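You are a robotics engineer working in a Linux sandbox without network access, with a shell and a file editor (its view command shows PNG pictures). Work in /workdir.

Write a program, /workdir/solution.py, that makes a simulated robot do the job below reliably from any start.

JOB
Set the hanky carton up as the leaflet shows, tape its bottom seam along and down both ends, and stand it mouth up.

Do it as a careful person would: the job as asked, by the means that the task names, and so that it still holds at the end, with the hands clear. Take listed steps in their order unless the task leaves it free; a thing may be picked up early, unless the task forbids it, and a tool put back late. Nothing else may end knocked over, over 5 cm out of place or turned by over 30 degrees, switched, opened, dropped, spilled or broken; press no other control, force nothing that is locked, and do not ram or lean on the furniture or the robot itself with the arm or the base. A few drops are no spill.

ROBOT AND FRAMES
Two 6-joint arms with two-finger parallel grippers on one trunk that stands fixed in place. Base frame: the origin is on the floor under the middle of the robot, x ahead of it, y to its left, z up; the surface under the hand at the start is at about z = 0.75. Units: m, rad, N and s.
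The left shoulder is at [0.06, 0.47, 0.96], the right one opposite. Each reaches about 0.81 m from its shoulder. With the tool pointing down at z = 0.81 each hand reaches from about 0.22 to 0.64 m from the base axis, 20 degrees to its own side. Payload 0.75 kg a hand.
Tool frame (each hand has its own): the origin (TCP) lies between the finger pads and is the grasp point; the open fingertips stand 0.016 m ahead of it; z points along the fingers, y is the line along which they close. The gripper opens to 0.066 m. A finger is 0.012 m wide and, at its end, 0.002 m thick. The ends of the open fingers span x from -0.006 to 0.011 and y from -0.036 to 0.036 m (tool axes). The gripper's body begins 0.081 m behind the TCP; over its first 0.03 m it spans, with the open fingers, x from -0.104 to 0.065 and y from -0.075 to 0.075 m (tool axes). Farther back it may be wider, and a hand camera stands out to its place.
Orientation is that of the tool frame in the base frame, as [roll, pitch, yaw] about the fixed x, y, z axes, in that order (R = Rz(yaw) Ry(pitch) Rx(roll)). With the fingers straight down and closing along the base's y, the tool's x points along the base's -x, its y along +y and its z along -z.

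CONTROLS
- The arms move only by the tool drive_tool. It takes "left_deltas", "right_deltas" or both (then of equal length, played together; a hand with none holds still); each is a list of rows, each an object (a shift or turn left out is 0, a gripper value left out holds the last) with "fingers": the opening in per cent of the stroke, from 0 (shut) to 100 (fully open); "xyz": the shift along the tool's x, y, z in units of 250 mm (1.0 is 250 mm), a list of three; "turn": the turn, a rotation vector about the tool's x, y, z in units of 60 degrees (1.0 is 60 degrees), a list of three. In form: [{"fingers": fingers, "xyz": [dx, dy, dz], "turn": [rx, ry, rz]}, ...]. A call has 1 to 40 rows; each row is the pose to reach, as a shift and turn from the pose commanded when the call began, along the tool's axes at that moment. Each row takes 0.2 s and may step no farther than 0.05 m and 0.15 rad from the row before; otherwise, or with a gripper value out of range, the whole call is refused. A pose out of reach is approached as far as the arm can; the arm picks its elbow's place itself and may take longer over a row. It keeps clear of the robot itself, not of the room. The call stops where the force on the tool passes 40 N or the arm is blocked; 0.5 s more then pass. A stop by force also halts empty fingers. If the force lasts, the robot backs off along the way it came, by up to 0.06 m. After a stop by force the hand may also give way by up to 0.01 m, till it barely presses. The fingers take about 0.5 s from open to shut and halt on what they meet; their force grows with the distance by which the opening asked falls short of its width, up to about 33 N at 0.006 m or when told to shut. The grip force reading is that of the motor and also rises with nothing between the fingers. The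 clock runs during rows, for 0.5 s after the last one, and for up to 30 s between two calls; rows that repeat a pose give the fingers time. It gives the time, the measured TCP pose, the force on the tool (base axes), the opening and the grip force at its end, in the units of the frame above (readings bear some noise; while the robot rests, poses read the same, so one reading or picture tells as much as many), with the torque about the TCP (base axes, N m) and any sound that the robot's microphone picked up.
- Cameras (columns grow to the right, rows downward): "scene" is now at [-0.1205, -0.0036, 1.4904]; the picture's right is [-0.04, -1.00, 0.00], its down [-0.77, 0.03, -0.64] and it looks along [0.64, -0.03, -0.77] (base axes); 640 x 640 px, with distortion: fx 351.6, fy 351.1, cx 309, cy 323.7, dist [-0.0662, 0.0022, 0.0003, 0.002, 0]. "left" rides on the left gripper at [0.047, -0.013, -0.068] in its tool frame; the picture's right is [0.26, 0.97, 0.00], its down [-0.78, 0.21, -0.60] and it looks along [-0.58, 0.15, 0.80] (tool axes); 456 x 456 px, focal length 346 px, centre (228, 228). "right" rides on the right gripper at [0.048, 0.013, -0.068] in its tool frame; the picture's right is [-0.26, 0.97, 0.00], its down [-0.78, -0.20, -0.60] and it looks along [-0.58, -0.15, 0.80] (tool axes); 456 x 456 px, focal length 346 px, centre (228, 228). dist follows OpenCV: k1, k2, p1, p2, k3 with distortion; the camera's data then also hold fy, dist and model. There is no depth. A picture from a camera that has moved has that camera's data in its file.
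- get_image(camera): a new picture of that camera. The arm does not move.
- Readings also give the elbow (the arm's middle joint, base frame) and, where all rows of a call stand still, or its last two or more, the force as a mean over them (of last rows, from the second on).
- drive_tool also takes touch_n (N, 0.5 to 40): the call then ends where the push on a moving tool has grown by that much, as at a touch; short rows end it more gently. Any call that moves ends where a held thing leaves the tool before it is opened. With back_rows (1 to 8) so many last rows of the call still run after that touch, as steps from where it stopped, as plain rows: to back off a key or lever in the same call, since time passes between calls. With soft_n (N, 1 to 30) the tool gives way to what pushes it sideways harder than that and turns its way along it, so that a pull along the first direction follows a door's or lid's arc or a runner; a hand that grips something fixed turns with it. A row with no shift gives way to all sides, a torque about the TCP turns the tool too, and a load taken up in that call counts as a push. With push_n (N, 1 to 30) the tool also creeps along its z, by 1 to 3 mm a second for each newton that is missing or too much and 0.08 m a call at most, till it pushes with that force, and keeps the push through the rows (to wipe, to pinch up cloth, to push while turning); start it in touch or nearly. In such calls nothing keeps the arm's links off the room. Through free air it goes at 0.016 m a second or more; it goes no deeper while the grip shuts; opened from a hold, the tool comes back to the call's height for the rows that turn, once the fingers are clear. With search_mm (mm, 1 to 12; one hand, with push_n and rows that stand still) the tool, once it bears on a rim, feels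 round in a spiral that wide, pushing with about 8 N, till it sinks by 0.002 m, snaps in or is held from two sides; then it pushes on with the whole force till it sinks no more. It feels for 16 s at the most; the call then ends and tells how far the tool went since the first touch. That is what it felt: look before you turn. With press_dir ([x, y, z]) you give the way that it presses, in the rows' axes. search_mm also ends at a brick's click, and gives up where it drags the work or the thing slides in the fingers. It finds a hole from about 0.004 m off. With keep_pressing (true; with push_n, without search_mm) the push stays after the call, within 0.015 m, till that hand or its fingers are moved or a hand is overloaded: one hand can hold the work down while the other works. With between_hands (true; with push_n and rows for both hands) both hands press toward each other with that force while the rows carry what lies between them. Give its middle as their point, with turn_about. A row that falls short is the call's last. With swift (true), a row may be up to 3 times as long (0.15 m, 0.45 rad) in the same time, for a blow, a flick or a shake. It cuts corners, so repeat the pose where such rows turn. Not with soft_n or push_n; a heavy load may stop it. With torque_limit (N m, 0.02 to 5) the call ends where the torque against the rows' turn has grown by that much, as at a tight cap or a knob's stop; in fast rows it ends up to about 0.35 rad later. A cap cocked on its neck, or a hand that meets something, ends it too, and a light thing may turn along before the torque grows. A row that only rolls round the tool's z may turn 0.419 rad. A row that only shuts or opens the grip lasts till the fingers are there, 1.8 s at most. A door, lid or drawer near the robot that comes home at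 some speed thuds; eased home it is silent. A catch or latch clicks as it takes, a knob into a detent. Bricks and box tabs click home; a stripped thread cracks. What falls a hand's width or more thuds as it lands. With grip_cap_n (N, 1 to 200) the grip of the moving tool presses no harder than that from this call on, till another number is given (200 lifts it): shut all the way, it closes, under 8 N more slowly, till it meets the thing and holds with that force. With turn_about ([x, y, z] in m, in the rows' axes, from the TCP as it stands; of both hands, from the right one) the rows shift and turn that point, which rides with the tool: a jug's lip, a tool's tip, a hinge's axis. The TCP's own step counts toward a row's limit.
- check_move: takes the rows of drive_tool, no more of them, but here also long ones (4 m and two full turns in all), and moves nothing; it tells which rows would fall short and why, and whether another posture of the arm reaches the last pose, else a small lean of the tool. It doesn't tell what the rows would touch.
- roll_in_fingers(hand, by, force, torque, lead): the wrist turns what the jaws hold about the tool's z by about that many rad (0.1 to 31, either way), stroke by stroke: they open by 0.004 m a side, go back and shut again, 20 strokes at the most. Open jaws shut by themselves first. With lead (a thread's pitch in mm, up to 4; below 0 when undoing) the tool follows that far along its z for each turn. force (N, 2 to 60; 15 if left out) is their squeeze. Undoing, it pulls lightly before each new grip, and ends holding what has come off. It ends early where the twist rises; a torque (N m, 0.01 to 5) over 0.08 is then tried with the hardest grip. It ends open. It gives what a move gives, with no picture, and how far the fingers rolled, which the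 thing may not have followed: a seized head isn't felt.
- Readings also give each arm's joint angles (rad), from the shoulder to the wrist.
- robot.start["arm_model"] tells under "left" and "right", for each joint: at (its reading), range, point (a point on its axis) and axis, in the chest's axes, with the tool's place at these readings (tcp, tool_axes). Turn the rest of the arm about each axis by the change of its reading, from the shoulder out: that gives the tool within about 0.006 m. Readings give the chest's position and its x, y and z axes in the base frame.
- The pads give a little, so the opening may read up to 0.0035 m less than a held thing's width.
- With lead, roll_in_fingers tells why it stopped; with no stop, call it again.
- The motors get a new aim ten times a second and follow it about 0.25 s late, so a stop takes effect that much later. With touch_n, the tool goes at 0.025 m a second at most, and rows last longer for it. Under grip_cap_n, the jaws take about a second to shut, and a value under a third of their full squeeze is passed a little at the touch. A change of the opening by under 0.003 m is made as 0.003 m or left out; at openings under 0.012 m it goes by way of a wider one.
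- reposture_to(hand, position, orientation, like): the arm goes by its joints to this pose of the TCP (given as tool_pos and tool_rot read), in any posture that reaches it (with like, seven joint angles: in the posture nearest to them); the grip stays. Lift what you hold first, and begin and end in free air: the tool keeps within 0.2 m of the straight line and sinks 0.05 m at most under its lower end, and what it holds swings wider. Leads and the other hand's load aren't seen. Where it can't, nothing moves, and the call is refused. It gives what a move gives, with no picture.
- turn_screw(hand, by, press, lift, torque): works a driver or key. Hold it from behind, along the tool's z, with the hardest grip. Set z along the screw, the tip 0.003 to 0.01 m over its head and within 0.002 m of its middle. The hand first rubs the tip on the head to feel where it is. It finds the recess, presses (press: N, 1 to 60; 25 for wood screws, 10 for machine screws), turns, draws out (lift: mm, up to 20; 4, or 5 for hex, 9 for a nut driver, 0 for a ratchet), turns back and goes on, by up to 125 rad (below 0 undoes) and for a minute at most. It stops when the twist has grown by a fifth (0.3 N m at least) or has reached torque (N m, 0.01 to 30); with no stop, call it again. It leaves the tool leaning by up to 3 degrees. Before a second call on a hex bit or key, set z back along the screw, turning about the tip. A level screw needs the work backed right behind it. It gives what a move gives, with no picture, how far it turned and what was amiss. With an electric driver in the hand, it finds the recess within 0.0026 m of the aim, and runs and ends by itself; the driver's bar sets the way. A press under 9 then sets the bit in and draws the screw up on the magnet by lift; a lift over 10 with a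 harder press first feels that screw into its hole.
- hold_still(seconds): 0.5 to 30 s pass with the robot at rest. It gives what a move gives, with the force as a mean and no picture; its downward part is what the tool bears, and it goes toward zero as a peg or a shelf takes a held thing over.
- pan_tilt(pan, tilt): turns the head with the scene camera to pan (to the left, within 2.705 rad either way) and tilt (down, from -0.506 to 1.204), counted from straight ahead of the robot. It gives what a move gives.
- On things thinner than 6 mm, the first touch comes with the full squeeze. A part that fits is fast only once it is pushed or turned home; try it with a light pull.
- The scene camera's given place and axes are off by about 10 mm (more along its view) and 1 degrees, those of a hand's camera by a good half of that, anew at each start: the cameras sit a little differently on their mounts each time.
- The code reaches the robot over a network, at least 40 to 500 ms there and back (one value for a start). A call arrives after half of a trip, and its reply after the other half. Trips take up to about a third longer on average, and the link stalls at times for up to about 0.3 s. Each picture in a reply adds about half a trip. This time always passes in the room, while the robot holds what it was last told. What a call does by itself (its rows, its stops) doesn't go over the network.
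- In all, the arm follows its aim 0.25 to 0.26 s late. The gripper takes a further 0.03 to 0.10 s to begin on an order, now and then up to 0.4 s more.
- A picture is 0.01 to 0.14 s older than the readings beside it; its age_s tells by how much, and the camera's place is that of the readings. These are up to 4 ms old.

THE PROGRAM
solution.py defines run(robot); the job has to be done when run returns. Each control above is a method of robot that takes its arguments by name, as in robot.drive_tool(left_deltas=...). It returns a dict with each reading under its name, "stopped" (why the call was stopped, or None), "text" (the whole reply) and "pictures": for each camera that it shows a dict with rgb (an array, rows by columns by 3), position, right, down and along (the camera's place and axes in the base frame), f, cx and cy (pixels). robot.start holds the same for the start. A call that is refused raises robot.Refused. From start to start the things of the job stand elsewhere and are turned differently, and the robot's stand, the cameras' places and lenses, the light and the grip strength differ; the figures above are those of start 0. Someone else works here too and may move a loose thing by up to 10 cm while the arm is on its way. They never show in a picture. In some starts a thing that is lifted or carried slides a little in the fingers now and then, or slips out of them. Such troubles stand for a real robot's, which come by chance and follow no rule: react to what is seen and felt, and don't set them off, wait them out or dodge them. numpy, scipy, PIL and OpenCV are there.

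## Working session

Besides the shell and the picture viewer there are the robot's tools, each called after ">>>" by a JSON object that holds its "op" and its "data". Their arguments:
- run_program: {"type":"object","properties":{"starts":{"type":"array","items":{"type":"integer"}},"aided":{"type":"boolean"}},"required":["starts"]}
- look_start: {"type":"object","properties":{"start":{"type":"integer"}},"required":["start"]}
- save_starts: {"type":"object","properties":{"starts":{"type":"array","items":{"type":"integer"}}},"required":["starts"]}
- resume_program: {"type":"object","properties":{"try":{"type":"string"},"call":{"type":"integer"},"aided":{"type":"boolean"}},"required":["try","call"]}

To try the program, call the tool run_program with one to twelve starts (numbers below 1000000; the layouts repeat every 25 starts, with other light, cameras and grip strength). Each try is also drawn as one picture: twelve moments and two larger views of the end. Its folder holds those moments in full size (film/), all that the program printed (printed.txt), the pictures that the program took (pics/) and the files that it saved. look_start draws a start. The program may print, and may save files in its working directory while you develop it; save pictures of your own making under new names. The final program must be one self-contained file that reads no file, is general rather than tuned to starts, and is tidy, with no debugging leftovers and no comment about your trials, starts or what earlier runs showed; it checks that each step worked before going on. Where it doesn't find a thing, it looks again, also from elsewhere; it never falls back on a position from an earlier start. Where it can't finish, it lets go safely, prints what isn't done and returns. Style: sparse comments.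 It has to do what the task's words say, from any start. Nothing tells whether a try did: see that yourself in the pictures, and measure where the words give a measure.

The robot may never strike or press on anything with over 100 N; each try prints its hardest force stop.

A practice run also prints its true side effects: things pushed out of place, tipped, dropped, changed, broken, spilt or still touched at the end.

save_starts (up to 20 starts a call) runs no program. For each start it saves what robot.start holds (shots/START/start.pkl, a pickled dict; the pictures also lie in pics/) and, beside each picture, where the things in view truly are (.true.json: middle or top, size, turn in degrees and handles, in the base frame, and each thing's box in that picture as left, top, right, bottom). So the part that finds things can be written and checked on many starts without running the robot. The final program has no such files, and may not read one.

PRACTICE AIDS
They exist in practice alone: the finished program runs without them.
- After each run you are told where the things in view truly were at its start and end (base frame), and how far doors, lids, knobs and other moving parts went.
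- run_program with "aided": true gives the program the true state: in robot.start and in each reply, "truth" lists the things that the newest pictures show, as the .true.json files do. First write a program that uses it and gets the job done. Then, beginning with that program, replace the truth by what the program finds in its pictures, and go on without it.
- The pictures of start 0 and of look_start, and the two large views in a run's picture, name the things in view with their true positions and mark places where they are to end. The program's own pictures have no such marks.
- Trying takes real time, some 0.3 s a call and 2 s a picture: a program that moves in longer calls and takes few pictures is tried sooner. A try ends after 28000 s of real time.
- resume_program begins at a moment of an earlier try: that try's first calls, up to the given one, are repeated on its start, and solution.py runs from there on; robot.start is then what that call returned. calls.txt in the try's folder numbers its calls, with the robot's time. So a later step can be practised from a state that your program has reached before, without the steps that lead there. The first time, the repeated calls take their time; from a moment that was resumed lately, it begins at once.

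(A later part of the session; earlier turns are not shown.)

>>> {"op": "run_program", "data": {"starts": [107,111,114,119,110,102,106,115,117,118], "aided": true}}

```text
start 107: the program ran to its end; ended at 752 s after 362 calls; force stops 0; side effects: none; picture: runs/080_start107/film.png
truly, at the start (base frame, m): hanky carton left bottom flap middle [0.294, -0.066, 0.757], turned to 0.0 degrees (shut 90.0, open 0.0); hanky carton front bottom flap middle [0.33, -0.065, 0.751], turned to 0.0 degrees (shut 90.0, open 0.0); hanky carton back bottom flap middle [0.468, -0.047, 0.76], turned to 0.0 degrees (shut 90.0, open 0.0); hanky carton left wall middle [0.283, 0.021, 0.757], turned to 2.0 degrees (shut 90.0, open 0.0); blue tape gun middle [0.383, -0.261, 0.779], turned -14.0 degrees; hanky carton back wall middle [0.457, 0.043, 0.76], turned to 178.0 degrees (shut 90.0, open 0.0); hanky carton left top flap middle [0.273, 0.107, 0.757], turned to 0.0 degrees (shut 90.0, open 0.0); hanky carton front top flap middle [0.307, 0.115, 0.751], turned to 0.0 degrees (shut 90.0, open 0.0); hanky carton back top flap middle [0.446, 0.132, 0.76], turned to 0.0 degrees (shut 90.0, open 0.0); carton leaflet middle [0.68, 0.102, 0.883], turned -91.0 degrees; marker pen middle [0.505, 0.375, 0.759], turned 7.0 degrees
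truly, at the end (base frame, m): hanky carton middle [0.483, 0.019, 0.806], turned -107.0 degrees; hanky carton left top flap middle [0.445, 0.14, 0.893], turned to -0.0 degrees (shut 90.0, open 0.0); blue tape gun middle [0.382, -0.262, 0.779], turned -11.0 degrees; hanky carton right top flap middle [0.384, -0.064, 0.893], turned to 0.4 degrees (shut 90.0, open 0.0); new tape roll middle [0.505, 0.465, 0.774], turned -90.0 degrees; marker pen middle [0.505, 0.375, 0.759], turned 7.0 degrees; hanky carton left wall middle [0.445, 0.14, 0.806], turned to 88.7 degrees (shut 90.0, open 0.0); hanky carton back top flap middle [0.346, 0.058, 0.897], turned to 0.0 degrees (shut 90.0, open 0.0); hanky carton front top flap middle [0.483, 0.019, 0.897], turned to 1.0 degrees (shut 90.0, open 0.0); hanky carton right wall middle [0.383, -0.064, 0.806], turned to 88.7 degrees (shut 90.0, open 0.0); used tissue carton first short base flap middle [0.742, -0.357, 0.818], turned to -8.8 degrees (shut 90.0, open 0.0); flat cup carton first short base flap middle [0.714, -0.371, 0.786], turned to 0.1 degrees (shut 90.0, open 0.0); used tissue carton second long base flap middle [0.739, -0.38, 0.808], turned to -0.0 degrees (shut 90.0, open 0.0); flat biscuit carton first short base flap middle [0.73, -0.37, 0.792], turned to 0.1 degrees (shut 90.0, open 0.0); flat cup carton second long base flap middle [0.714, -0.406, 0.783], turned to 0.0 degrees (shut 90.0, open 0.0)
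truly, parts that move: hanky carton left bottom flap turns from 90 (shut) to 0 (open) degrees: 0 at the start, 0 to 157.8 on the way, 89.9 at the end; hanky carton front bottom flap turns from 90 (shut) to 0 (open) degrees: 0 at the start, -6.6 to 90.4 on the way, 90.3 at the end; hanky carton back bottom flap turns from 90 (shut) to 0 (open) degrees: 0 at the start, -3.4 to 90.4 on the way, 90.2 at the end; hanky carton left wall turns from 90 (shut) to 0 (open) degrees: 2 at the start, 2 to 135.1 on the way, 88.7 at the end; hanky carton back wall turns from 90 (shut) to 0 (open) degrees: 178 at the start, 45 to 178 on the way, 91.3 at the end; hanky carton left top flap turns from 90 (shut) to 0 (open) degrees: 0 at the start, 0 to 0 on the way, -0 at the end; hanky carton front top flap turns from 90 (shut) to 0 (open) degrees: 0 at the start, -0.1 to 9.6 on the way, 1 at the end; hanky carton back top flap turns from 90 (shut) to 0 (open) degrees: 0 at the start, -5.1 to 1.8 on the way, 0 at the end
The carton is set up, taped and stands mouth up.

start 111: the program ran to its end; ended at 1006 s after 428 calls; force stops 0; side effects: none; picture: runs/080_start111/film.png
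truly, at the start (base frame, m): hanky carton middle [0.451, 0.015, 0.751], turned -79.0 degrees; hanky carton back bottom flap middle [0.388, -0.139, 0.76], turned to 0.0 degrees (shut 90.0, open 0.0); blue tape gun middle [0.413, -0.292, 0.779], turned -13.0 degrees; hanky carton back wall middle [0.477, -0.123, 0.76], turned to 178.0 degrees (shut 90.0, open 0.0); hanky carton front bottom flap middle [0.363, -0.002, 0.751], turned to 0.0 degrees (shut 90.0, open 0.0); hanky carton back top flap middle [0.566, -0.106, 0.76], turned to 0.0 degrees (shut 90.0, open 0.0); hanky carton left bottom flap middle [0.359, 0.034, 0.757], turned to 0.0 degrees (shut 90.0, open 0.0); hanky carton left wall middle [0.445, 0.049, 0.757], turned to 2.0 degrees (shut 90.0, open 0.0); hanky carton front top flap middle [0.54, 0.031, 0.751], turned to 0.0 degrees (shut 90.0, open 0.0); hanky carton left top flap middle [0.531, 0.065, 0.757], turned to 0.0 degrees (shut 90.0, open 0.0)
truly, at the end (base frame, m): hanky carton middle [0.336, -0.152, 0.875], turned -42.0 degrees; hanky carton right bottom flap middle [0.439, -0.146, 0.926], turned to 90.9 degrees (shut 90.0, open 0.0); hanky carton front bottom flap middle [0.355, -0.131, 0.952], turned to 53.3 degrees (shut 90.0, open 0.0); hanky carton right wall middle [0.465, -0.17, 0.875], turned to 88.2 degrees (shut 90.0, open 0.0); hanky carton back bottom flap middle [0.415, -0.069, 0.952], turned to 53.3 degrees (shut 90.0, open 0.0); blue tape gun middle [0.578, -0.269, 0.779], turned -167.0 degrees; hanky carton left bottom flap middle [0.331, -0.053, 0.926], turned to 91.5 degrees (shut 90.0, open 0.0); hanky carton right top flap middle [0.464, -0.17, 0.788], turned to 0.8 degrees (shut 90.0, open 0.0); new tape roll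 middle [0.555, 0.415, 0.774], turned -90.0 degrees; hanky carton back wall middle [0.434, -0.047, 0.875], turned to 91.8 degrees (shut 90.0, open 0.0); marker pen middle [0.555, 0.325, 0.759], turned 7.0 degrees; hanky carton front top flap middle [0.336, -0.151, 0.785], turned to 1.3 degrees (shut 90.0, open 0.0); hanky carton left wall middle [0.305, -0.029, 0.875], turned to 88.2 degrees (shut 90.0, open 0.0); hanky carton back top flap middle [0.433, -0.048, 0.785], turned to 1.7 degrees (shut 90.0, open 0.0)
truly, parts that move: hanky carton back bottom flap turns from 90 (shut) to 0 (open) degrees: 0 at the start, -3.3 to 90.4 on the way, 53.3 at the end; hanky carton back wall turns from 90 (shut) to 0 (open) degrees: 178 at the start, 45 to 178 on the way, 91.8 at the end; hanky carton front bottom flap turns from 90 (shut) to 0 (open) degrees: 0 at the start, -1.5 to 90.4 on the way, 53.3 at the end; hanky carton back top flap turns from 90 (shut) to 0 (open) degrees: 0 at the start, -3.4 to 2.2 on the way, 1.7 at the end; hanky carton left bottom flap turns from 90 (shut) to 0 (open) degrees: 0 at the start, 0 to 158.1 on the way, 91.5 at the end; hanky carton left wall turns from 90 (shut) to 0 (open) degrees: 2 at the start, 2 to 135 on the way, 88.2 at the end; hanky carton front top flap turns from 90 (shut) to 0 (open) degrees: 0 at the start, 0 to 12.9 on the way, 1.3 at the end; hanky carton left top flap turns from 90 (shut) to 0 (open) degrees: 0 at the start, 0 to 0 on the way, 0 at the end
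Looking again, since stopped in row 21 (right hand): the held thing left the tool; the commanded pose is now the measured one.
Looking again, since a pose is out of reach.
Looking again, since a pose is out of reach.
Looking again, since the tape gun has moved.
Looking again, since a pose is out of reach.
Looking again, since a pose is out of reach.
Looking again, since a pose is out of reach.
Not done: the carton is not taped and stood mouth up with the gun put back, since a step does not have its effect.

start 114: the program ran to its end; ended at 705 s after 329 calls; force stops 0; side effects: none; picture: runs/080_start114/film.png
truly, at the start (base frame, m): hanky carton middle [0.502, 0.092, 0.751], turned -91.0 degrees; hanky carton back bottom flap middle [0.408, -0.045, 0.76], turned to 0.0 degrees (shut 90.0, open 0.0); hanky carton back wall middle [0.498, -0.048, 0.76], turned to 178.0 degrees (shut 90.0, open 0.0); hanky carton front bottom flap middle [0.412, 0.094, 0.751], turned to 0.0 degrees (shut 90.0, open 0.0); hanky carton left bottom flap middle [0.416, 0.129, 0.757], turned to 0.0 degrees (shut 90.0, open 0.0); hanky carton left wall middle [0.503, 0.127, 0.757], turned to 2.0 degrees (shut 90.0, open 0.0); hanky carton back top flap middle [0.589, -0.05, 0.76], turned to 0.0 degrees (shut 90.0, open 0.0); blue tape gun middle [0.542, -0.218, 0.779], turned 4.0 degrees; hanky carton front top flap middle [0.592, 0.09, 0.751], turned to 0.0 degrees (shut 90.0, open 0.0); hanky carton left top flap middle [0.59, 0.125, 0.757], turned to 0.0 degrees (shut 90.0, open 0.0)
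truly, at the end (base frame, m): hanky carton middle [0.506, 0.01, 0.806], turned -107.0 degrees; hanky carton left top flap middle [0.467, 0.131, 0.893], turned to -0.0 degrees (shut 90.0, open 0.0); hanky carton right top flap middle [0.407, -0.074, 0.893], turned to 0.0 degrees (shut 90.0, open 0.0); hanky carton back top flap middle [0.368, 0.048, 0.897], turned to -0.2 degrees (shut 90.0, open 0.0); hanky carton left wall middle [0.467, 0.131, 0.806], turned to 88.8 degrees (shut 90.0, open 0.0); blue tape gun middle [0.547, -0.216, 0.779], turned 2.0 degrees; hanky carton front top flap middle [0.505, 0.01, 0.897], turned to 1.0 degrees (shut 90.0, open 0.0); hanky carton right wall middle [0.406, -0.073, 0.806], turned to 88.8 degrees (shut 90.0, open 0.0); marker pen middle [0.655, 0.425, 0.759], turned 7.0 degrees; new tape roll middle [0.655, 0.515, 0.774], turned -90.0 degrees
truly, parts that move: hanky carton back bottom flap turns from 90 (shut) to 0 (open) degrees: 0 at the start, -3.9 to 90.5 on the way, 90.3 at the end; hanky carton back wall turns from 90 (shut) to 0 (open) degrees: 178 at the start, 45 to 178 on the way, 91.2 at the end; hanky carton front bottom flap turns from 90 (shut) to 0 (open) degrees: 0 at the start, 0 to 90.4 on the way, 90.3 at the end; hanky carton left bottom flap turns from 90 (shut) to 0 (open) degrees: 0 at the start, 0 to 157.6 on the way, 89.9 at the end; hanky carton left wall turns from 90 (shut) to 0 (open) degrees: 2 at the start, 2 to 135 on the way, 88.8 at the end; hanky carton back top flap turns from 90 (shut) to 0 (open) degrees: 0 at the start, -1.9 to 2.1 on the way, -0.2 at the end; hanky carton front top flap turns from 90 (shut) to 0 (open) degrees: 0 at the start, 0 to 11.7 on the way, 1 at the end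; hanky carton left top flap turns from 90 (shut) to 0 (open) degrees: 0 at the start, 0 to 0 on the way, -0 at the end
The carton is set up, taped and stands mouth up.

start 119: the program ran to its end; ended at 587 s after 291 calls; force stops 0; side effects: none; picture: runs/080_start119/film.png
truly, at the start (base frame, m): hanky carton middle [0.407, -0.072, 0.751], turned -74.0 degrees; hanky carton left wall middle [0.397, -0.038, 0.757], turned to 2.0 degrees (shut 90.0, open 0.0); hanky carton left bottom flap middle [0.314, -0.062, 0.757], turned to 0.0 degrees (shut 90.0, open 0.0); hanky carton left top flap middle [0.481, -0.014, 0.757], turned to 0.0 degrees (shut 90.0, open 0.0); hanky carton front bottom flap middle [0.32, -0.097, 0.751], turned to 0.0 degrees (shut 90.0, open 0.0); hanky carton front top flap middle [0.494, -0.047, 0.751], turned to 0.0 degrees (shut 90.0, open 0.0); hanky carton back bottom flap middle [0.359, -0.231, 0.76], turned to 0.0 degrees (shut 90.0, open 0.0); hanky carton back wall middle [0.446, -0.206, 0.76], turned to 178.0 degrees (shut 90.0, open 0.0); marker pen middle [0.605, 0.225, 0.759], turned 7.0 degrees; hanky carton back top flap middle [0.533, -0.181, 0.76], turned to 0.0 degrees (shut 90.0, open 0.0); new tape roll middle [0.605, 0.315, 0.774], turned -90.0 degrees; blue tape gun middle [0.506, -0.526, 0.779], turned 15.0 degrees
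truly, at the end (base frame, m): hanky carton middle [0.479, 0.007, 0.806], turned -107.0 degrees; hanky carton left top flap middle [0.44, 0.129, 0.893], turned to -0.0 degrees (shut 90.0, open 0.0); hanky carton right top flap middle [0.379, -0.075, 0.893], turned to 0.2 degrees (shut 90.0, open 0.0); hanky carton left wall middle [0.44, 0.129, 0.806], turned to 88.9 degrees (shut 90.0, open 0.0); hanky carton back top flap middle [0.34, 0.046, 0.897], turned to -0.8 degrees (shut 90.0, open 0.0); blue tape gun middle [0.507, -0.519, 0.779], turned 16.0 degrees; new tape roll middle [0.605, 0.315, 0.774], turned -90.0 degrees; hanky carton front top flap middle [0.478, 0.007, 0.897], turned to 1.2 degrees (shut 90.0, open 0.0); hanky carton right wall middle [0.379, -0.076, 0.806], turned to 88.9 degrees (shut 90.0, open 0.0); marker pen middle [0.605, 0.225, 0.759], turned 7.0 degrees
truly, parts that move: hanky carton left wall turns from 90 (shut) to 0 (open) degrees: 2 at the start, 2 to 135 on the way, 88.9 at the end; hanky carton left bottom flap turns from 90 (shut) to 0 (open) degrees: 0 at the start, 0 to 157.5 on the way, 90 at the end; hanky carton left top flap turns from 90 (shut) to 0 (open) degrees: 0 at the start, 0 to 0 on the way, -0 at the end; hanky carton front bottom flap turns from 90 (shut) to 0 (open) degrees: 0 at the start, -1.7 to 90.4 on the way, 90.3 at the end; hanky carton front top flap turns from 90 (shut) to 0 (open) degrees: 0 at the start, 0 to 8.3 on the way, 1.2 at the end; hanky carton back bottom flap turns from 90 (shut) to 0 (open) degrees: 0 at the start, -3.8 to 90.4 on the way, 90.3 at the end; hanky carton back wall turns from 90 (shut) to 0 (open) degrees: 178 at the start, 45 to 178 on the way, 91.1 at the end; hanky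 carton back top flap turns from 90 (shut) to 0 (open) degrees: 0 at the start, -4.2 to 2 on the way, -0.8 at the end
The carton is set up, taped and stands mouth up.

start 110: the program ran to its end; ended at 659 s after 291 calls; force stops 0; side effects: none; picture: runs/080_start110/film.png
truly, at the start (base frame, m): hanky carton left wall middle [0.37, -0.036, 0.757], turned to 2.0 degrees (shut 90.0, open 0.0); hanky carton left bottom flap middle [0.284, -0.049, 0.757], turned to 0.0 degrees (shut 90.0, open 0.0); hanky carton left top flap middle [0.456, -0.022, 0.757], turned to 0.0 degrees (shut 90.0, open 0.0); hanky carton front bottom flap middle [0.287, -0.084, 0.751], turned to 0.0 degrees (shut 90.0, open 0.0); hanky carton front top flap middle [0.465, -0.056, 0.751], turned to 0.0 degrees (shut 90.0, open 0.0); hanky carton back wall middle [0.398, -0.208, 0.76], turned to 178.0 degrees (shut 90.0, open 0.0); hanky carton back bottom flap middle [0.309, -0.223, 0.76], turned to 0.0 degrees (shut 90.0, open 0.0); hanky carton back top flap middle [0.487, -0.194, 0.76], turned to 0.0 degrees (shut 90.0, open 0.0); blue tape gun middle [0.413, -0.455, 0.779], turned -8.0 degrees; marker pen middle [0.555, 0.275, 0.759], turned 7.0 degrees; carton leaflet middle [0.715, -0.073, 0.883], turned -81.0 degrees; new tape roll middle [0.555, 0.365, 0.774], turned -90.0 degrees
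truly, at the end (base frame, m): hanky carton middle [0.489, 0.012, 0.806], turned -108.0 degrees; hanky carton left top flap middle [0.453, 0.134, 0.893], turned to 0.0 degrees (shut 90.0, open 0.0); blue tape gun middle [0.415, -0.455, 0.779], turned -9.0 degrees; hanky carton right top flap middle [0.388, -0.069, 0.893], turned to -0.0 degrees (shut 90.0, open 0.0); new tape roll middle [0.555, 0.365, 0.774], turned -90.0 degrees; hanky carton back top flap middle [0.353, 0.053, 0.897], turned to 0.6 degrees (shut 90.0, open 0.0); hanky carton left wall middle [0.453, 0.134, 0.806], turned to 89.2 degrees (shut 90.0, open 0.0); marker pen middle [0.555, 0.275, 0.759], turned 7.0 degrees; hanky carton front top flap middle [0.489, 0.012, 0.897], turned to 0.9 degrees (shut 90.0, open 0.0); hanky carton right wall middle [0.388, -0.069, 0.806], turned to 89.2 degrees (shut 90.0, open 0.0)
truly, parts that move: hanky carton left wall turns from 90 (shut) to 0 (open) degrees: 2 at the start, 2 to 135 on the way, 89.2 at the end; hanky carton left bottom flap turns from 90 (shut) to 0 (open) degrees: 0 at the start, 0 to 158.3 on the way, 90 at the end; hanky carton left top flap turns from 90 (shut) to 0 (open) degrees: 0 at the start, 0 to 0 on the way, 0 at the end; hanky carton front bottom flap turns from 90 (shut) to 0 (open) degrees: 0 at the start, -1.6 to 90.5 on the way, 90.3 at the end; hanky carton front top flap turns from 90 (shut) to 0 (open) degrees: 0 at the start, -0.1 to 6.8 on the way, 0.9 at the end; hanky carton back wall turns from 90 (shut) to 0 (open) degrees: 178 at the start, 45 to 178 on the way, 90.8 at the end; hanky carton back bottom flap turns from 90 (shut) to 0 (open) degrees: 0 at the start, -3.6 to 90.5 on the way, 90.3 at the end;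 hanky carton back top flap turns from 90 (shut) to 0 (open) degrees: 0 at the start, -4.5 to 1.8 on the way, 0.6 at the end
The carton is set up, taped and stands mouth up.

start 102: the program ran to its end; ended at 709 s after 317 calls; force stops 0; side effects: none; picture: runs/080_start102/film.png
truly, at the start (base frame, m): hanky carton back top flap middle [0.359, -0.109, 0.76], turned to 0.0 degrees (shut 90.0, open 0.0); hanky carton front bottom flap middle [0.46, 0.096, 0.751], turned to 0.0 degrees (shut 90.0, open 0.0); hanky carton left bottom flap middle [0.495, 0.1, 0.757], turned to 0.0 degrees (shut 90.0, open 0.0); marker pen middle [0.555, 0.275, 0.759], turned 7.0 degrees; hanky carton back bottom flap middle [0.323, 0.068, 0.76], turned to 0.0 degrees (shut 90.0, open 0.0); hanky carton back wall middle [0.341, -0.02, 0.76], turned to 178.0 degrees (shut 90.0, open 0.0); new tape roll middle [0.555, 0.365, 0.774], turned -90.0 degrees; hanky carton front top flap middle [0.496, -0.081, 0.751], turned to 0.0 degrees (shut 90.0, open 0.0); hanky carton right wall middle [0.306, -0.027, 0.754], turned to 2.0 degrees (shut 90.0, open 0.0); hanky carton left top flap middle [0.53, -0.071, 0.757], turned to 0.0 degrees (shut 90.0, open 0.0); hanky carton left wall middle [0.513, 0.014, 0.757], turned to 2.0 degrees (shut 90.0, open 0.0); blue tape gun middle [0.463, -0.434, 0.779], turned -1.0 degrees; carton leaflet middle [0.758, -0.119, 0.883], turned -94.0 degrees
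truly, at the end (base frame, m): hanky carton middle [0.478, 0.01, 0.806], turned -109.0 degrees; hanky carton left top flap middle [0.444, 0.133, 0.893], turned to -0.0 degrees (shut 90.0, open 0.0); blue tape gun middle [0.468, -0.438, 0.779], turned -7.0 degrees; hanky carton right top flap middle [0.377, -0.069, 0.893], turned to 0.9 degrees (shut 90.0, open 0.0); new tape roll middle [0.555, 0.365, 0.774], turned -90.0 degrees; hanky carton back top flap middle [0.342, 0.055, 0.897], turned to -0.4 degrees (shut 90.0, open 0.0); hanky carton left wall middle [0.444, 0.133, 0.806], turned to 89.6 degrees (shut 90.0, open 0.0); marker pen middle [0.555, 0.275, 0.759], turned 7.0 degrees; hanky carton front top flap middle [0.478, 0.01, 0.897], turned to 1.0 degrees (shut 90.0, open 0.0); hanky carton right wall middle [0.376, -0.069, 0.806], turned to 89.6 degrees (shut 90.0, open 0.0)
truly, parts that move: hanky carton back top flap turns from 90 (shut) to 0 (open) degrees: 0 at the start, -5.4 to 1.6 on the way, -0.4 at the end; hanky carton front bottom flap turns from 90 (shut) to 0 (open) degrees: 0 at the start, -1.5 to 90.5 on the way, 90.3 at the end; hanky carton left bottom flap turns from 90 (shut) to 0 (open) degrees: 0 at the start, 0 to 157.8 on the way, 90 at the end; hanky carton back bottom flap turns from 90 (shut) to 0 (open) degrees: 0 at the start, -3.7 to 90.5 on the way, 90.3 at the end; hanky carton back wall turns from 90 (shut) to 0 (open) degrees: 178 at the start, 45 to 178 on the way, 90.4 at the end; hanky carton front top flap turns from 90 (shut) to 0 (open) degrees: 0 at the start, -0.8 to 7.5 on the way, 1 at the end; hanky carton right wall turns from 90 (shut) to 0 (open) degrees: 2 at the start, 2 to 91.9 on the way, 89.6 at the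 end; hanky carton left top flap turns from 90 (shut) to 0 (open) degrees: 0 at the start, 0 to 0 on the way, -0 at the end
The carton is set up, taped and stands mouth up.

start 106: the program ran to its end; ended at 982 s after 471 calls; force stops 0; side effects: none; picture: runs/080_start106/film.png
truly, at the start (base frame, m): hanky carton middle [0.466, 0.077, 0.751], turned -97.0 degrees; hanky carton back bottom flap middle [0.359, -0.05, 0.76], turned to 0.0 degrees (shut 90.0, open 0.0); hanky carton back wall middle [0.449, -0.062, 0.76], turned to 178.0 degrees (shut 90.0, open 0.0); hanky carton back top flap middle [0.538, -0.073, 0.76], turned to 0.0 degrees (shut 90.0, open 0.0); hanky carton front bottom flap middle [0.377, 0.089, 0.751], turned to 0.0 degrees (shut 90.0, open 0.0); hanky carton left bottom flap middle [0.384, 0.123, 0.757], turned to 0.0 degrees (shut 90.0, open 0.0); hanky carton left wall middle [0.471, 0.112, 0.757], turned to 2.0 degrees (shut 90.0, open 0.0); blue tape gun middle [0.466, -0.352, 0.779], turned 8.0 degrees; hanky carton front top flap middle [0.556, 0.066, 0.751], turned to 0.0 degrees (shut 90.0, open 0.0); hanky carton left top flap middle [0.557, 0.101, 0.757], turned to 0.0 degrees (shut 90.0, open 0.0); marker pen middle [0.605, 0.375, 0.759], turned 7.0 degrees; new tape roll middle [0.605, 0.465, 0.774], turned -90.0 degrees
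truly, at the end (base frame, m): hanky carton middle [0.483, 0.013, 0.806], turned -108.0 degrees; hanky carton left top flap middle [0.447, 0.134, 0.893], turned to -0.0 degrees (shut 90.0, open 0.0); blue tape gun middle [0.47, -0.357, 0.779], turned 4.0 degrees; hanky carton right top flap middle [0.381, -0.069, 0.893], turned to 0.0 degrees (shut 90.0, open 0.0); hanky carton back top flap middle [0.345, 0.053, 0.897], turned to -0.6 degrees (shut 90.0, open 0.0); hanky carton left wall middle [0.447, 0.134, 0.806], turned to 88.0 degrees (shut 90.0, open 0.0); marker pen middle [0.605, 0.375, 0.759], turned 7.0 degrees; new tape roll middle [0.605, 0.465, 0.774], turned -90.0 degrees; hanky carton front top flap middle [0.483, 0.013, 0.897], turned to 0.6 degrees (shut 90.0, open 0.0); hanky carton right wall middle [0.381, -0.069, 0.806], turned to 88.0 degrees (shut 90.0, open 0.0); hanky carton back wall middle [0.345, 0.053, 0.806], turned to 92.0 degrees (shut 90.0, open 0.0); hanky carton left bottom flap middle [0.437, 0.1, 0.755], turned to 89.9 degrees (shut 90.0, open 0.0)
truly, parts that move: hanky carton back bottom flap turns from 90 (shut) to 0 (open) degrees: 0 at the start, -3.8 to 90.5 on the way, 90.2 at the end; hanky carton back wall turns from 90 (shut) to 0 (open) degrees: 178 at the start, 45 to 178 on the way, 92 at the end; hanky carton back top flap turns from 90 (shut) to 0 (open) degrees: 0 at the start, -5.1 to 1.5 on the way, -0.6 at the end; hanky carton front bottom flap turns from 90 (shut) to 0 (open) degrees: 0 at the start, -1.5 to 90.4 on the way, 90.2 at the end; hanky carton left bottom flap turns from 90 (shut) to 0 (open) degrees: 0 at the start, 0 to 158.3 on the way, 89.9 at the end; hanky carton left wall turns from 90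 (shut) to 0 (open) degrees: 2 at the start, 2 to 135 on the way, 88 at the end; hanky carton front top flap turns from 90 (shut) to 0 (open) degrees: 0 at the start, 0 to 8.9 on the way, 0.6 at the end; hanky carton left top flap turns from 90 (shut) to 0 (open) degrees: 0 at the start, 0 to 0 on the way, -0 at the end
Looking again, since the tape does not run along the seam and down both ends.
Looking again, since the tape does not run along the seam and down both ends.
Not done: the tape does not run along the whole seam and down both ends.
The carton is set up, taped and stands mouth up.

start 115: the program ran to its end; ended at 879 s after 362 calls; force stops 0; side effects: none; picture: runs/080_start115/film.png
truly, at the start (base frame, m): hanky carton middle [0.414, 0.004, 0.751], turned -2.0 degrees; hanky carton left bottom flap middle [0.375, -0.082, 0.757], turned to 0.0 degrees (shut 90.0, open 0.0); hanky carton front bottom flap middle [0.41, -0.087, 0.751], turned to 0.0 degrees (shut 90.0, open 0.0); hanky carton left wall middle [0.379, 0.005, 0.757], turned to 2.0 degrees (shut 90.0, open 0.0); hanky carton left top flap middle [0.383, 0.092, 0.757], turned to 0.0 degrees (shut 90.0, open 0.0); hanky carton front top flap middle [0.418, 0.094, 0.751], turned to 0.0 degrees (shut 90.0, open 0.0); hanky carton back bottom flap middle [0.55, -0.093, 0.76], turned to 0.0 degrees (shut 90.0, open 0.0); blue tape gun middle [0.473, -0.308, 0.779], turned 12.0 degrees; hanky carton back wall middle [0.554, -0.002, 0.76], turned to 178.0 degrees (shut 90.0, open 0.0); hanky carton back top flap middle [0.558, 0.088, 0.76], turned to 0.0 degrees (shut 90.0, open 0.0); marker pen middle [0.605, 0.375, 0.759], turned 7.0 degrees; new tape roll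 middle [0.605, 0.465, 0.774], turned -90.0 degrees
truly, at the end (base frame, m): hanky carton middle [0.487, 0.014, 0.806], turned -108.0 degrees; hanky carton left top flap middle [0.451, 0.136, 0.893], turned to -0.0 degrees (shut 90.0, open 0.0); blue tape gun middle [0.482, -0.306, 0.779], turned 13.0 degrees; hanky carton right top flap middle [0.385, -0.067, 0.893], turned to -0.1 degrees (shut 90.0, open 0.0); hanky carton back top flap middle [0.349, 0.055, 0.897], turned to -0.0 degrees (shut 90.0, open 0.0); hanky carton left wall middle [0.451, 0.136, 0.806], turned to 88.6 degrees (shut 90.0, open 0.0); new tape roll middle [0.605, 0.465, 0.774], turned -90.0 degrees; marker pen middle [0.605, 0.375, 0.759], turned 7.0 degrees; hanky carton front top flap middle [0.486, 0.015, 0.897], turned to 1.3 degrees (shut 90.0, open 0.0); hanky carton right wall middle [0.385, -0.067, 0.806], turned to 88.6 degrees (shut 90.0, open 0.0)
truly, parts that move: hanky carton left bottom flap turns from 90 (shut) to 0 (open) degrees: 0 at the start, 0 to 157.9 on the way, 90 at the end; hanky carton front bottom flap turns from 90 (shut) to 0 (open) degrees: 0 at the start, -1.5 to 90.5 on the way, 90.3 at the end; hanky carton left wall turns from 90 (shut) to 0 (open) degrees: 2 at the start, 2 to 135 on the way, 88.6 at the end; hanky carton left top flap turns from 90 (shut) to 0 (open) degrees: 0 at the start, 0 to 0 on the way, -0 at the end; hanky carton front top flap turns from 90 (shut) to 0 (open) degrees: 0 at the start, 0 to 11.6 on the way, 1.3 at the end; hanky carton back bottom flap turns from 90 (shut) to 0 (open) degrees: 0 at the start, -4.5 to 90.5 on the way, 90.3 at the end; hanky carton back wall turns from 90 (shut) to 0 (open) degrees: 178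 at the start, 45 to 178 on the way, 91.4 at the end; hanky carton back top flap turns from 90 (shut) to 0 (open) degrees: 0 at the start, -4 to 1.3 on the way, -0 at the end
The carton is set up, taped and stands mouth up.

start 117: the program ran to its end; ended at 1095 s after 467 calls; force stops 3, the hardest at 46 N; side effects: none; picture: runs/080_start117/film.png
truly, at the start (base frame, m): hanky carton middle [0.453, -0.065, 0.751], turned 78.0 degrees; hanky carton back top flap middle [0.393, 0.091, 0.76], turned to 0.0 degrees (shut 90.0, open 0.0); hanky carton back wall middle [0.481, 0.072, 0.76], turned to 178.0 degrees (shut 90.0, open 0.0); hanky carton front top flap middle [0.364, -0.046, 0.751], turned to 0.0 degrees (shut 90.0, open 0.0); hanky carton left top flap middle [0.36, -0.081, 0.757], turned to 0.0 degrees (shut 90.0, open 0.0); hanky carton left wall middle [0.445, -0.099, 0.757], turned to 2.0 degrees (shut 90.0, open 0.0); blue tape gun middle [0.539, -0.447, 0.779], turned -18.0 degrees; hanky carton back bottom flap middle [0.57, 0.053, 0.76], turned to 0.0 degrees (shut 90.0, open 0.0); hanky carton front bottom flap middle [0.541, -0.083, 0.751], turned to 0.0 degrees (shut 90.0, open 0.0); hanky carton left bottom flap middle [0.531, -0.117, 0.757], turned to 0.0 degrees (shut 90.0, open 0.0); marker pen middle [0.655, 0.225, 0.759], turned 7.0 degrees; new tape roll middle [0.655, 0.315, 0.774], turned -90.0 degrees
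truly, at the end (base frame, m): hanky carton middle [0.507, 0.001, 0.806], turned -109.0 degrees; hanky carton left top flap middle [0.473, 0.125, 0.893], turned to 0.0 degrees (shut 90.0, open 0.0); hanky carton right top flap middle [0.405, -0.076, 0.893], turned to 0.9 degrees (shut 90.0, open 0.0); blue tape gun middle [0.542, -0.448, 0.779], turned -18.0 degrees; hanky carton back top flap middle [0.371, 0.048, 0.897], turned to 0.1 degrees (shut 90.0, open 0.0); hanky carton left wall middle [0.473, 0.126, 0.806], turned to 90.2 degrees (shut 90.0, open 0.0); new tape roll middle [0.655, 0.315, 0.774], turned -90.0 degrees; hanky carton front top flap middle [0.506, 0.001, 0.897], turned to 1.2 degrees (shut 90.0, open 0.0); hanky carton right wall middle [0.405, -0.077, 0.806], turned to 90.2 degrees (shut 90.0, open 0.0); marker pen middle [0.655, 0.225, 0.759], turned 7.0 degrees; hanky carton back wall middle [0.371, 0.048, 0.806], turned to 89.8 degrees (shut 90.0, open 0.0); hanky carton left bottom flap middle [0.461, 0.092, 0.755], turned to 90.1 degrees (shut 90.0, open 0.0)
truly, parts that move: hanky carton back top flap turns from 90 (shut) to 0 (open) degrees: 0 at the start, -2.1 to 1.7 on the way, 0.1 at the end; hanky carton back wall turns from 90 (shut) to 0 (open) degrees: 178 at the start, 45 to 178 on the way, 89.8 at the end; hanky carton front top flap turns from 90 (shut) to 0 (open) degrees: 0 at the start, -1 to 8.4 on the way, 1.2 at the end; hanky carton left top flap turns from 90 (shut) to 0 (open) degrees: 0 at the start, 0 to 0 on the way, 0 at the end; hanky carton left wall turns from 90 (shut) to 0 (open) degrees: 2 at the start, 2 to 135 on the way, 90.2 at the end; hanky carton back bottom flap turns from 90 (shut) to 0 (open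) degrees: 0 at the start, -5.5 to 90.5 on the way, 90.3 at the end; hanky carton front bottom flap turns from 90 (shut) to 0 (open) degrees: 0 at the start, -1.6 to 90.5 on the way, 90.3 at the end; hanky carton left bottom flap turns from 90 (shut) to 0 (open) degrees: 0 at the start, 0 to 158 on the way, 90.1 at the end
Looking again, since stopped in row 2 (left hand): the force on the tool passed its limit at 40 N (the readings are from after the stop); the commanded pose is now the measured one.
Looking again, since stopped in row 2 (left hand): the force on the tool passed its limit at 40 N (the readings are from after the stop); the commanded pose is now the measured one.
Looking again, since stopped in row 3 (left hand): the force on the tool passed its limit at 46 N (the readings are from after the stop); the commanded pose is now the measured one.
Looking again, since the carton has moved.
Looking again, since the carton has moved.
The carton is set up, taped and stands mouth up.

start 118: the program ran to its end; ended at 780 s after 341 calls; force stops 0; side effects: none; picture: runs/080_start118/film.png
truly, at the start (base frame, m): hanky carton middle [0.472, -0.097, 0.751], turned -87.0 degrees; hanky carton back wall middle [0.479, -0.237, 0.76], turned to 178.0 degrees (shut 90.0, open 0.0); hanky carton back bottom flap middle [0.389, -0.242, 0.76], turned to 0.0 degrees (shut 90.0, open 0.0); blue tape gun middle [0.544, -0.442, 0.779], turned -14.0 degrees; hanky carton back top flap middle [0.569, -0.232, 0.76], turned to 0.0 degrees (shut 90.0, open 0.0); hanky carton front bottom flap middle [0.381, -0.102, 0.751], turned to 0.0 degrees (shut 90.0, open 0.0); hanky carton left bottom flap middle [0.383, -0.067, 0.757], turned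 to 0.0 degrees (shut 90.0, open 0.0); hanky carton front top flap middle [0.562, -0.092, 0.751], turned to 0.0 degrees (shut 90.0, open 0.0); hanky carton left wall middle [0.47, -0.062, 0.757], turned to 2.0 degrees (shut 90.0, open 0.0); hanky carton left top flap middle [0.557, -0.058, 0.757], turned to 0.0 degrees (shut 90.0, open 0.0)
truly, at the end (base frame, m): hanky carton middle [0.508, 0.007, 0.806], turned -107.0 degrees; hanky carton left top flap middle [0.47, 0.127, 0.893], turned to 0.1 degrees (shut 90.0, open 0.0); hanky carton right top flap middle [0.407, -0.076, 0.893], turned to -0.0 degrees (shut 90.0, open 0.0); hanky carton back top flap middle [0.369, 0.044, 0.897], turned to -0.0 degrees (shut 90.0, open 0.0); hanky carton left wall middle [0.47, 0.127, 0.806], turned to 87.3 degrees (shut 90.0, open 0.0); blue tape gun middle [0.547, -0.445, 0.779], turned -14.0 degrees; new tape roll middle [0.655, 0.315, 0.774], turned -90.0 degrees; hanky carton front top flap middle [0.507, 0.007, 0.897], turned to 1.2 degrees (shut 90.0, open 0.0); hanky carton right wall middle [0.406, -0.076, 0.806], turned to 87.3 degrees (shut 90.0, open 0.0); marker pen middle [0.655, 0.225, 0.759], turned 7.0 degrees
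truly, parts that move: hanky carton back wall turns from 90 (shut) to 0 (open) degrees: 178 at the start, 45 to 178 on the way, 92.7 at the end; hanky carton back bottom flap turns from 90 (shut) to 0 (open) degrees: 0 at the start, -3.7 to 90.4 on the way, 90.2 at the end; hanky carton back top flap turns from 90 (shut) to 0 (open) degrees: 0 at the start, -3.9 to 2 on the way, -0 at the end; hanky carton front bottom flap turns from 90 (shut) to 0 (open) degrees: 0 at the start, -0.7 to 90.5 on the way, 90.2 at the end; hanky carton left bottom flap turns from 90 (shut) to 0 (open) degrees: 0 at the start, 0 to 157.6 on the way, 89.9 at the end; hanky carton front top flap turns from 90 (shut) to 0 (open) degrees: 0 at the start, 0 to 12.9 on the way, 1.2 at the end; hanky carton left wall turns from 90 (shut) to 0 (open) degrees: 2 at the start, 2 to 135 on the way, 87.3 at the end; hanky carton left top flap turns from 90 (shut) to 0 (open) degrees: 0 at the start, 0 to 0.1 on the way, 0.1 at the end
The carton is set up, taped and stands mouth up.
```

```bash
cd /workdir; ./R 080 150 8; for s in 106 111; do echo; grep -E "contrast|see (gun|held|tail|seam)" runs/080_start$s/log.txt | cut -c1-100 | tail -22; done
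```

```text
== 080_start102: turn open stand left right crease slide longs tape flip  held [0 0 1] [-2.1 20.1 0.9] 
[0.75 0.81 0.76 0.05] [0.31 0.45 0.57 0.01] 
== 080_start106: open stand left right crease slide longs tape flip tape flip tape flip  held [1 -0 1] [-0.8 19.5 0.1] held [2 0 3] [ 0. 17.5 0.2] held [2 0 3] [-0.3 17.3 0.4] 
say Looking again, since the tape does not run along the seam and down both ends.
say Looking again, since the tape does not run along the seam and down both ends.
say Not done: the tape does not run along the whole seam and down both ends.
[0.05 0.01 0.02 0.02] [0.06 0.02 0.01 0.02] [0.06 0.03 0.02 0.01] [0.27 0.21 0.26 0.03] 
== 080_start107: turn open stand left right crease slide longs tape flip  held [1 -0 -2] [-1.4 14.3 0.6] 
[0.8  0.91 0.83 0.05] [0.15 0.18 0.14 0.01] 
== 080_start110: open stand left right crease slide longs tape flip  held [-1 0 3] [-1.6 20.5 0.8] 
[0.67 0.78 0.7  0.06] [0.42 0.51 0.74 0.01] 
== 080_start111: open stand left right crease slide longs tape tape tape tape tape tape tape tape  
  !! 220 drive_tool stopped in row 21 (right hand): the held thing left the tool; the commanded pose is now the measured one
say Looking again, since stopped in row 21 (right hand): the held thing left the tool; the commanded pose is now the measured one.
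  !! 247 drive_tool right hand out of reach, approached as far as the arm can: row 1 (row 1: joint 5 at its end (1 is at the shoulder); short by 0.023
say Looking again, since a pose is out of reach.
  !! 249 drive_tool right hand out of reach, approached as far as the arm can: row 1 (row 1: joint 5 at its end (1 is at the shoulder); short by 0.006
  !! 276 drive_tool right hand out of reach, approached as far as the arm can: row 1 (row 1: joint 5 at its end (1 is at the shoulder); short by 0.023
say Looking again, since a pose is out of reach.
  !! 278 drive_tool right hand out of reach, approached as far as the arm can: row 1 (row 1: joint 5 at its end (1 is at the shoulder); short by 0.006

== 080_start114: open stand left right crease slide longs tape flip  held [0 0 -2] [-1.6 20.5 0.6] 
[0.71 0.71 0.65 0.07] [0.1  0.21 0.33 0.01] 
== 080_start115: turn open stand left right crease slide longs tape flip  held [7 0 -0] [-1.4 2.4 -0.1] 
[0.69 0.75 0.72 0.06] [0.35 0.62 0.67 0.01] 
== 080_start117: turn turn turn turn turn open stand left right right slide crease slide slide longs tape flip  held [-0 1 2] [-2.2 11.1 0.5] 
  !! 108 drive_tool stopped in row 2 (left hand): the force on the tool passed its limit at 40 N (the readings are from after the stop); the commanded
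say Looking again, since stopped in row 2 (left hand): the force on the tool passed its limit at 40 N (the readings are from after the stop); the comm
  !! 131 drive_tool stopped in row 2 (left hand): the force on the tool passed its limit at 40 N (the readings are from after the stop); the commanded
say Looking again, since stopped in row 2 (left hand): the force on the tool passed its limit at 40 N (the readings are from after the stop); the comm
  !! 158 drive_tool stopped in row 3 (left hand): the force on the tool passed its limit at 46 N (the readings are from after the stop); the commanded
say Looking again, since stopped in row 3 (left hand): the force on the tool passed its limit at 46 N (the readings are from after the stop); the comm
say Looking again, since the carton has moved.
say Looking again, since the carton has moved.
[0.93 0.96 0.88 0.05] [0.24 0.38 0.56 0.01] 
== 080_start118: open stand left right crease slide longs tape flip  held [4 -0 -2] [-1.7 20.1 0.8] 
[0.58 0.83 0.7  0.05] [0.23 0.45 0.59 0.02] 
== 080_start119: open stand left right crease slide longs tape flip  held [-5 1 -0] [-1.9 6.9 0.2] 
[0.72 0.78 0.71 0.04] [0.41 0.65 0.01 0.02] 

204 443s see held [1 -0 1] [-0.8 19.5  0.1] (2s)
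say contrast [0.12 0.11 0.14 0.18 0.23 0.3  0.35 0.4  0.45 0.51]
257 540s see seam True (0s)
say contrast [0.05 0.01 0.02 0.02]
258 540s see tail False (0s)
280 584s see gun [510 -348] 4 d[4 -5] (6s)
284 608s see gun [510 -349] 4 d[4 -6] (7s)
293 630s see held [2 0 3] [ 0.  17.5  0.2] (2s)
say contrast [0.12 0.11 0.14 0.18 0.23 0.29 0.35 0.4  0.45 0.49]
349 731s see seam True (0s)
say contrast [0.06 0.02 0.01 0.02]
350 731s see tail False (0s)
372 774s see gun [508 -351] 4 d[4 -6] (7s)
376 798s see gun [508 -352] 3 d[4 -7] (7s)
385 821s see held [2 0 3] [-0.3 17.3  0.4] (2s)
say contrast [0.12 0.11 0.14 0.18 0.23 0.3  0.35 0.4  0.46 0.5 ]
439 919s see seam True (0s)
say contrast [0.06 0.03 0.02 0.01]
440 919s see tail False (0s)
say contrast [0.27 0.21 0.26 0.03]
445 930s see tail True (0s)
471 973s see gun [508 -351] 4 d[4 -6] (5s)

36 43s see gun [451 -297] -13 d[2 -6] (8s)
39 43s see gun [451 -297] -13 d[2 -6] (8s)
43 104s see gun [453 -298] -14 d[3 -8] (8s)
210 446s see gun [455 -402] -10 d[1 -6] (6s)
214 468s see gun [456 -403] -10 d[2 -7] (7s)
242 530s see gun [543 -290] -168 d[-3 -4] (6s)
246 554s see gun [545 -291] -167 d[-1 -5] (7s)
271 604s see gun [543 -291] -168 d[-3 -4] (6s)
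275 627s see gun [545 -291] -167 d[-1 -5] (6s)
298 675s see gun [543 -291] -168 d[-3 -5] (6s)
306 707s see gun [567 -301] -174 d[21 -15] (13s)
330 756s see gun [544 -291] -167 d[-2 -5] (6s)
334 779s see gun [544 -290] -168 d[-2 -4] (7s)
357 830s see gun [543 -291] -168 d[-3 -5] (7s)
361 853s see gun [544 -290] -168 d[-2 -4] (6s)
386 900s see gun [544 -291] -168 d[-3 -5] (6s)
390 923s see gun [544 -290] -168 d[-2 -4] (5s)
407 956s see gun [544 -291] -167 d[-2 -5] (6s)
410 956s see gun [544 -291] -168 d[-2 -5] (6s)
422 991s see gun [541 -290] -168 d[-5 -4] (20s)
```

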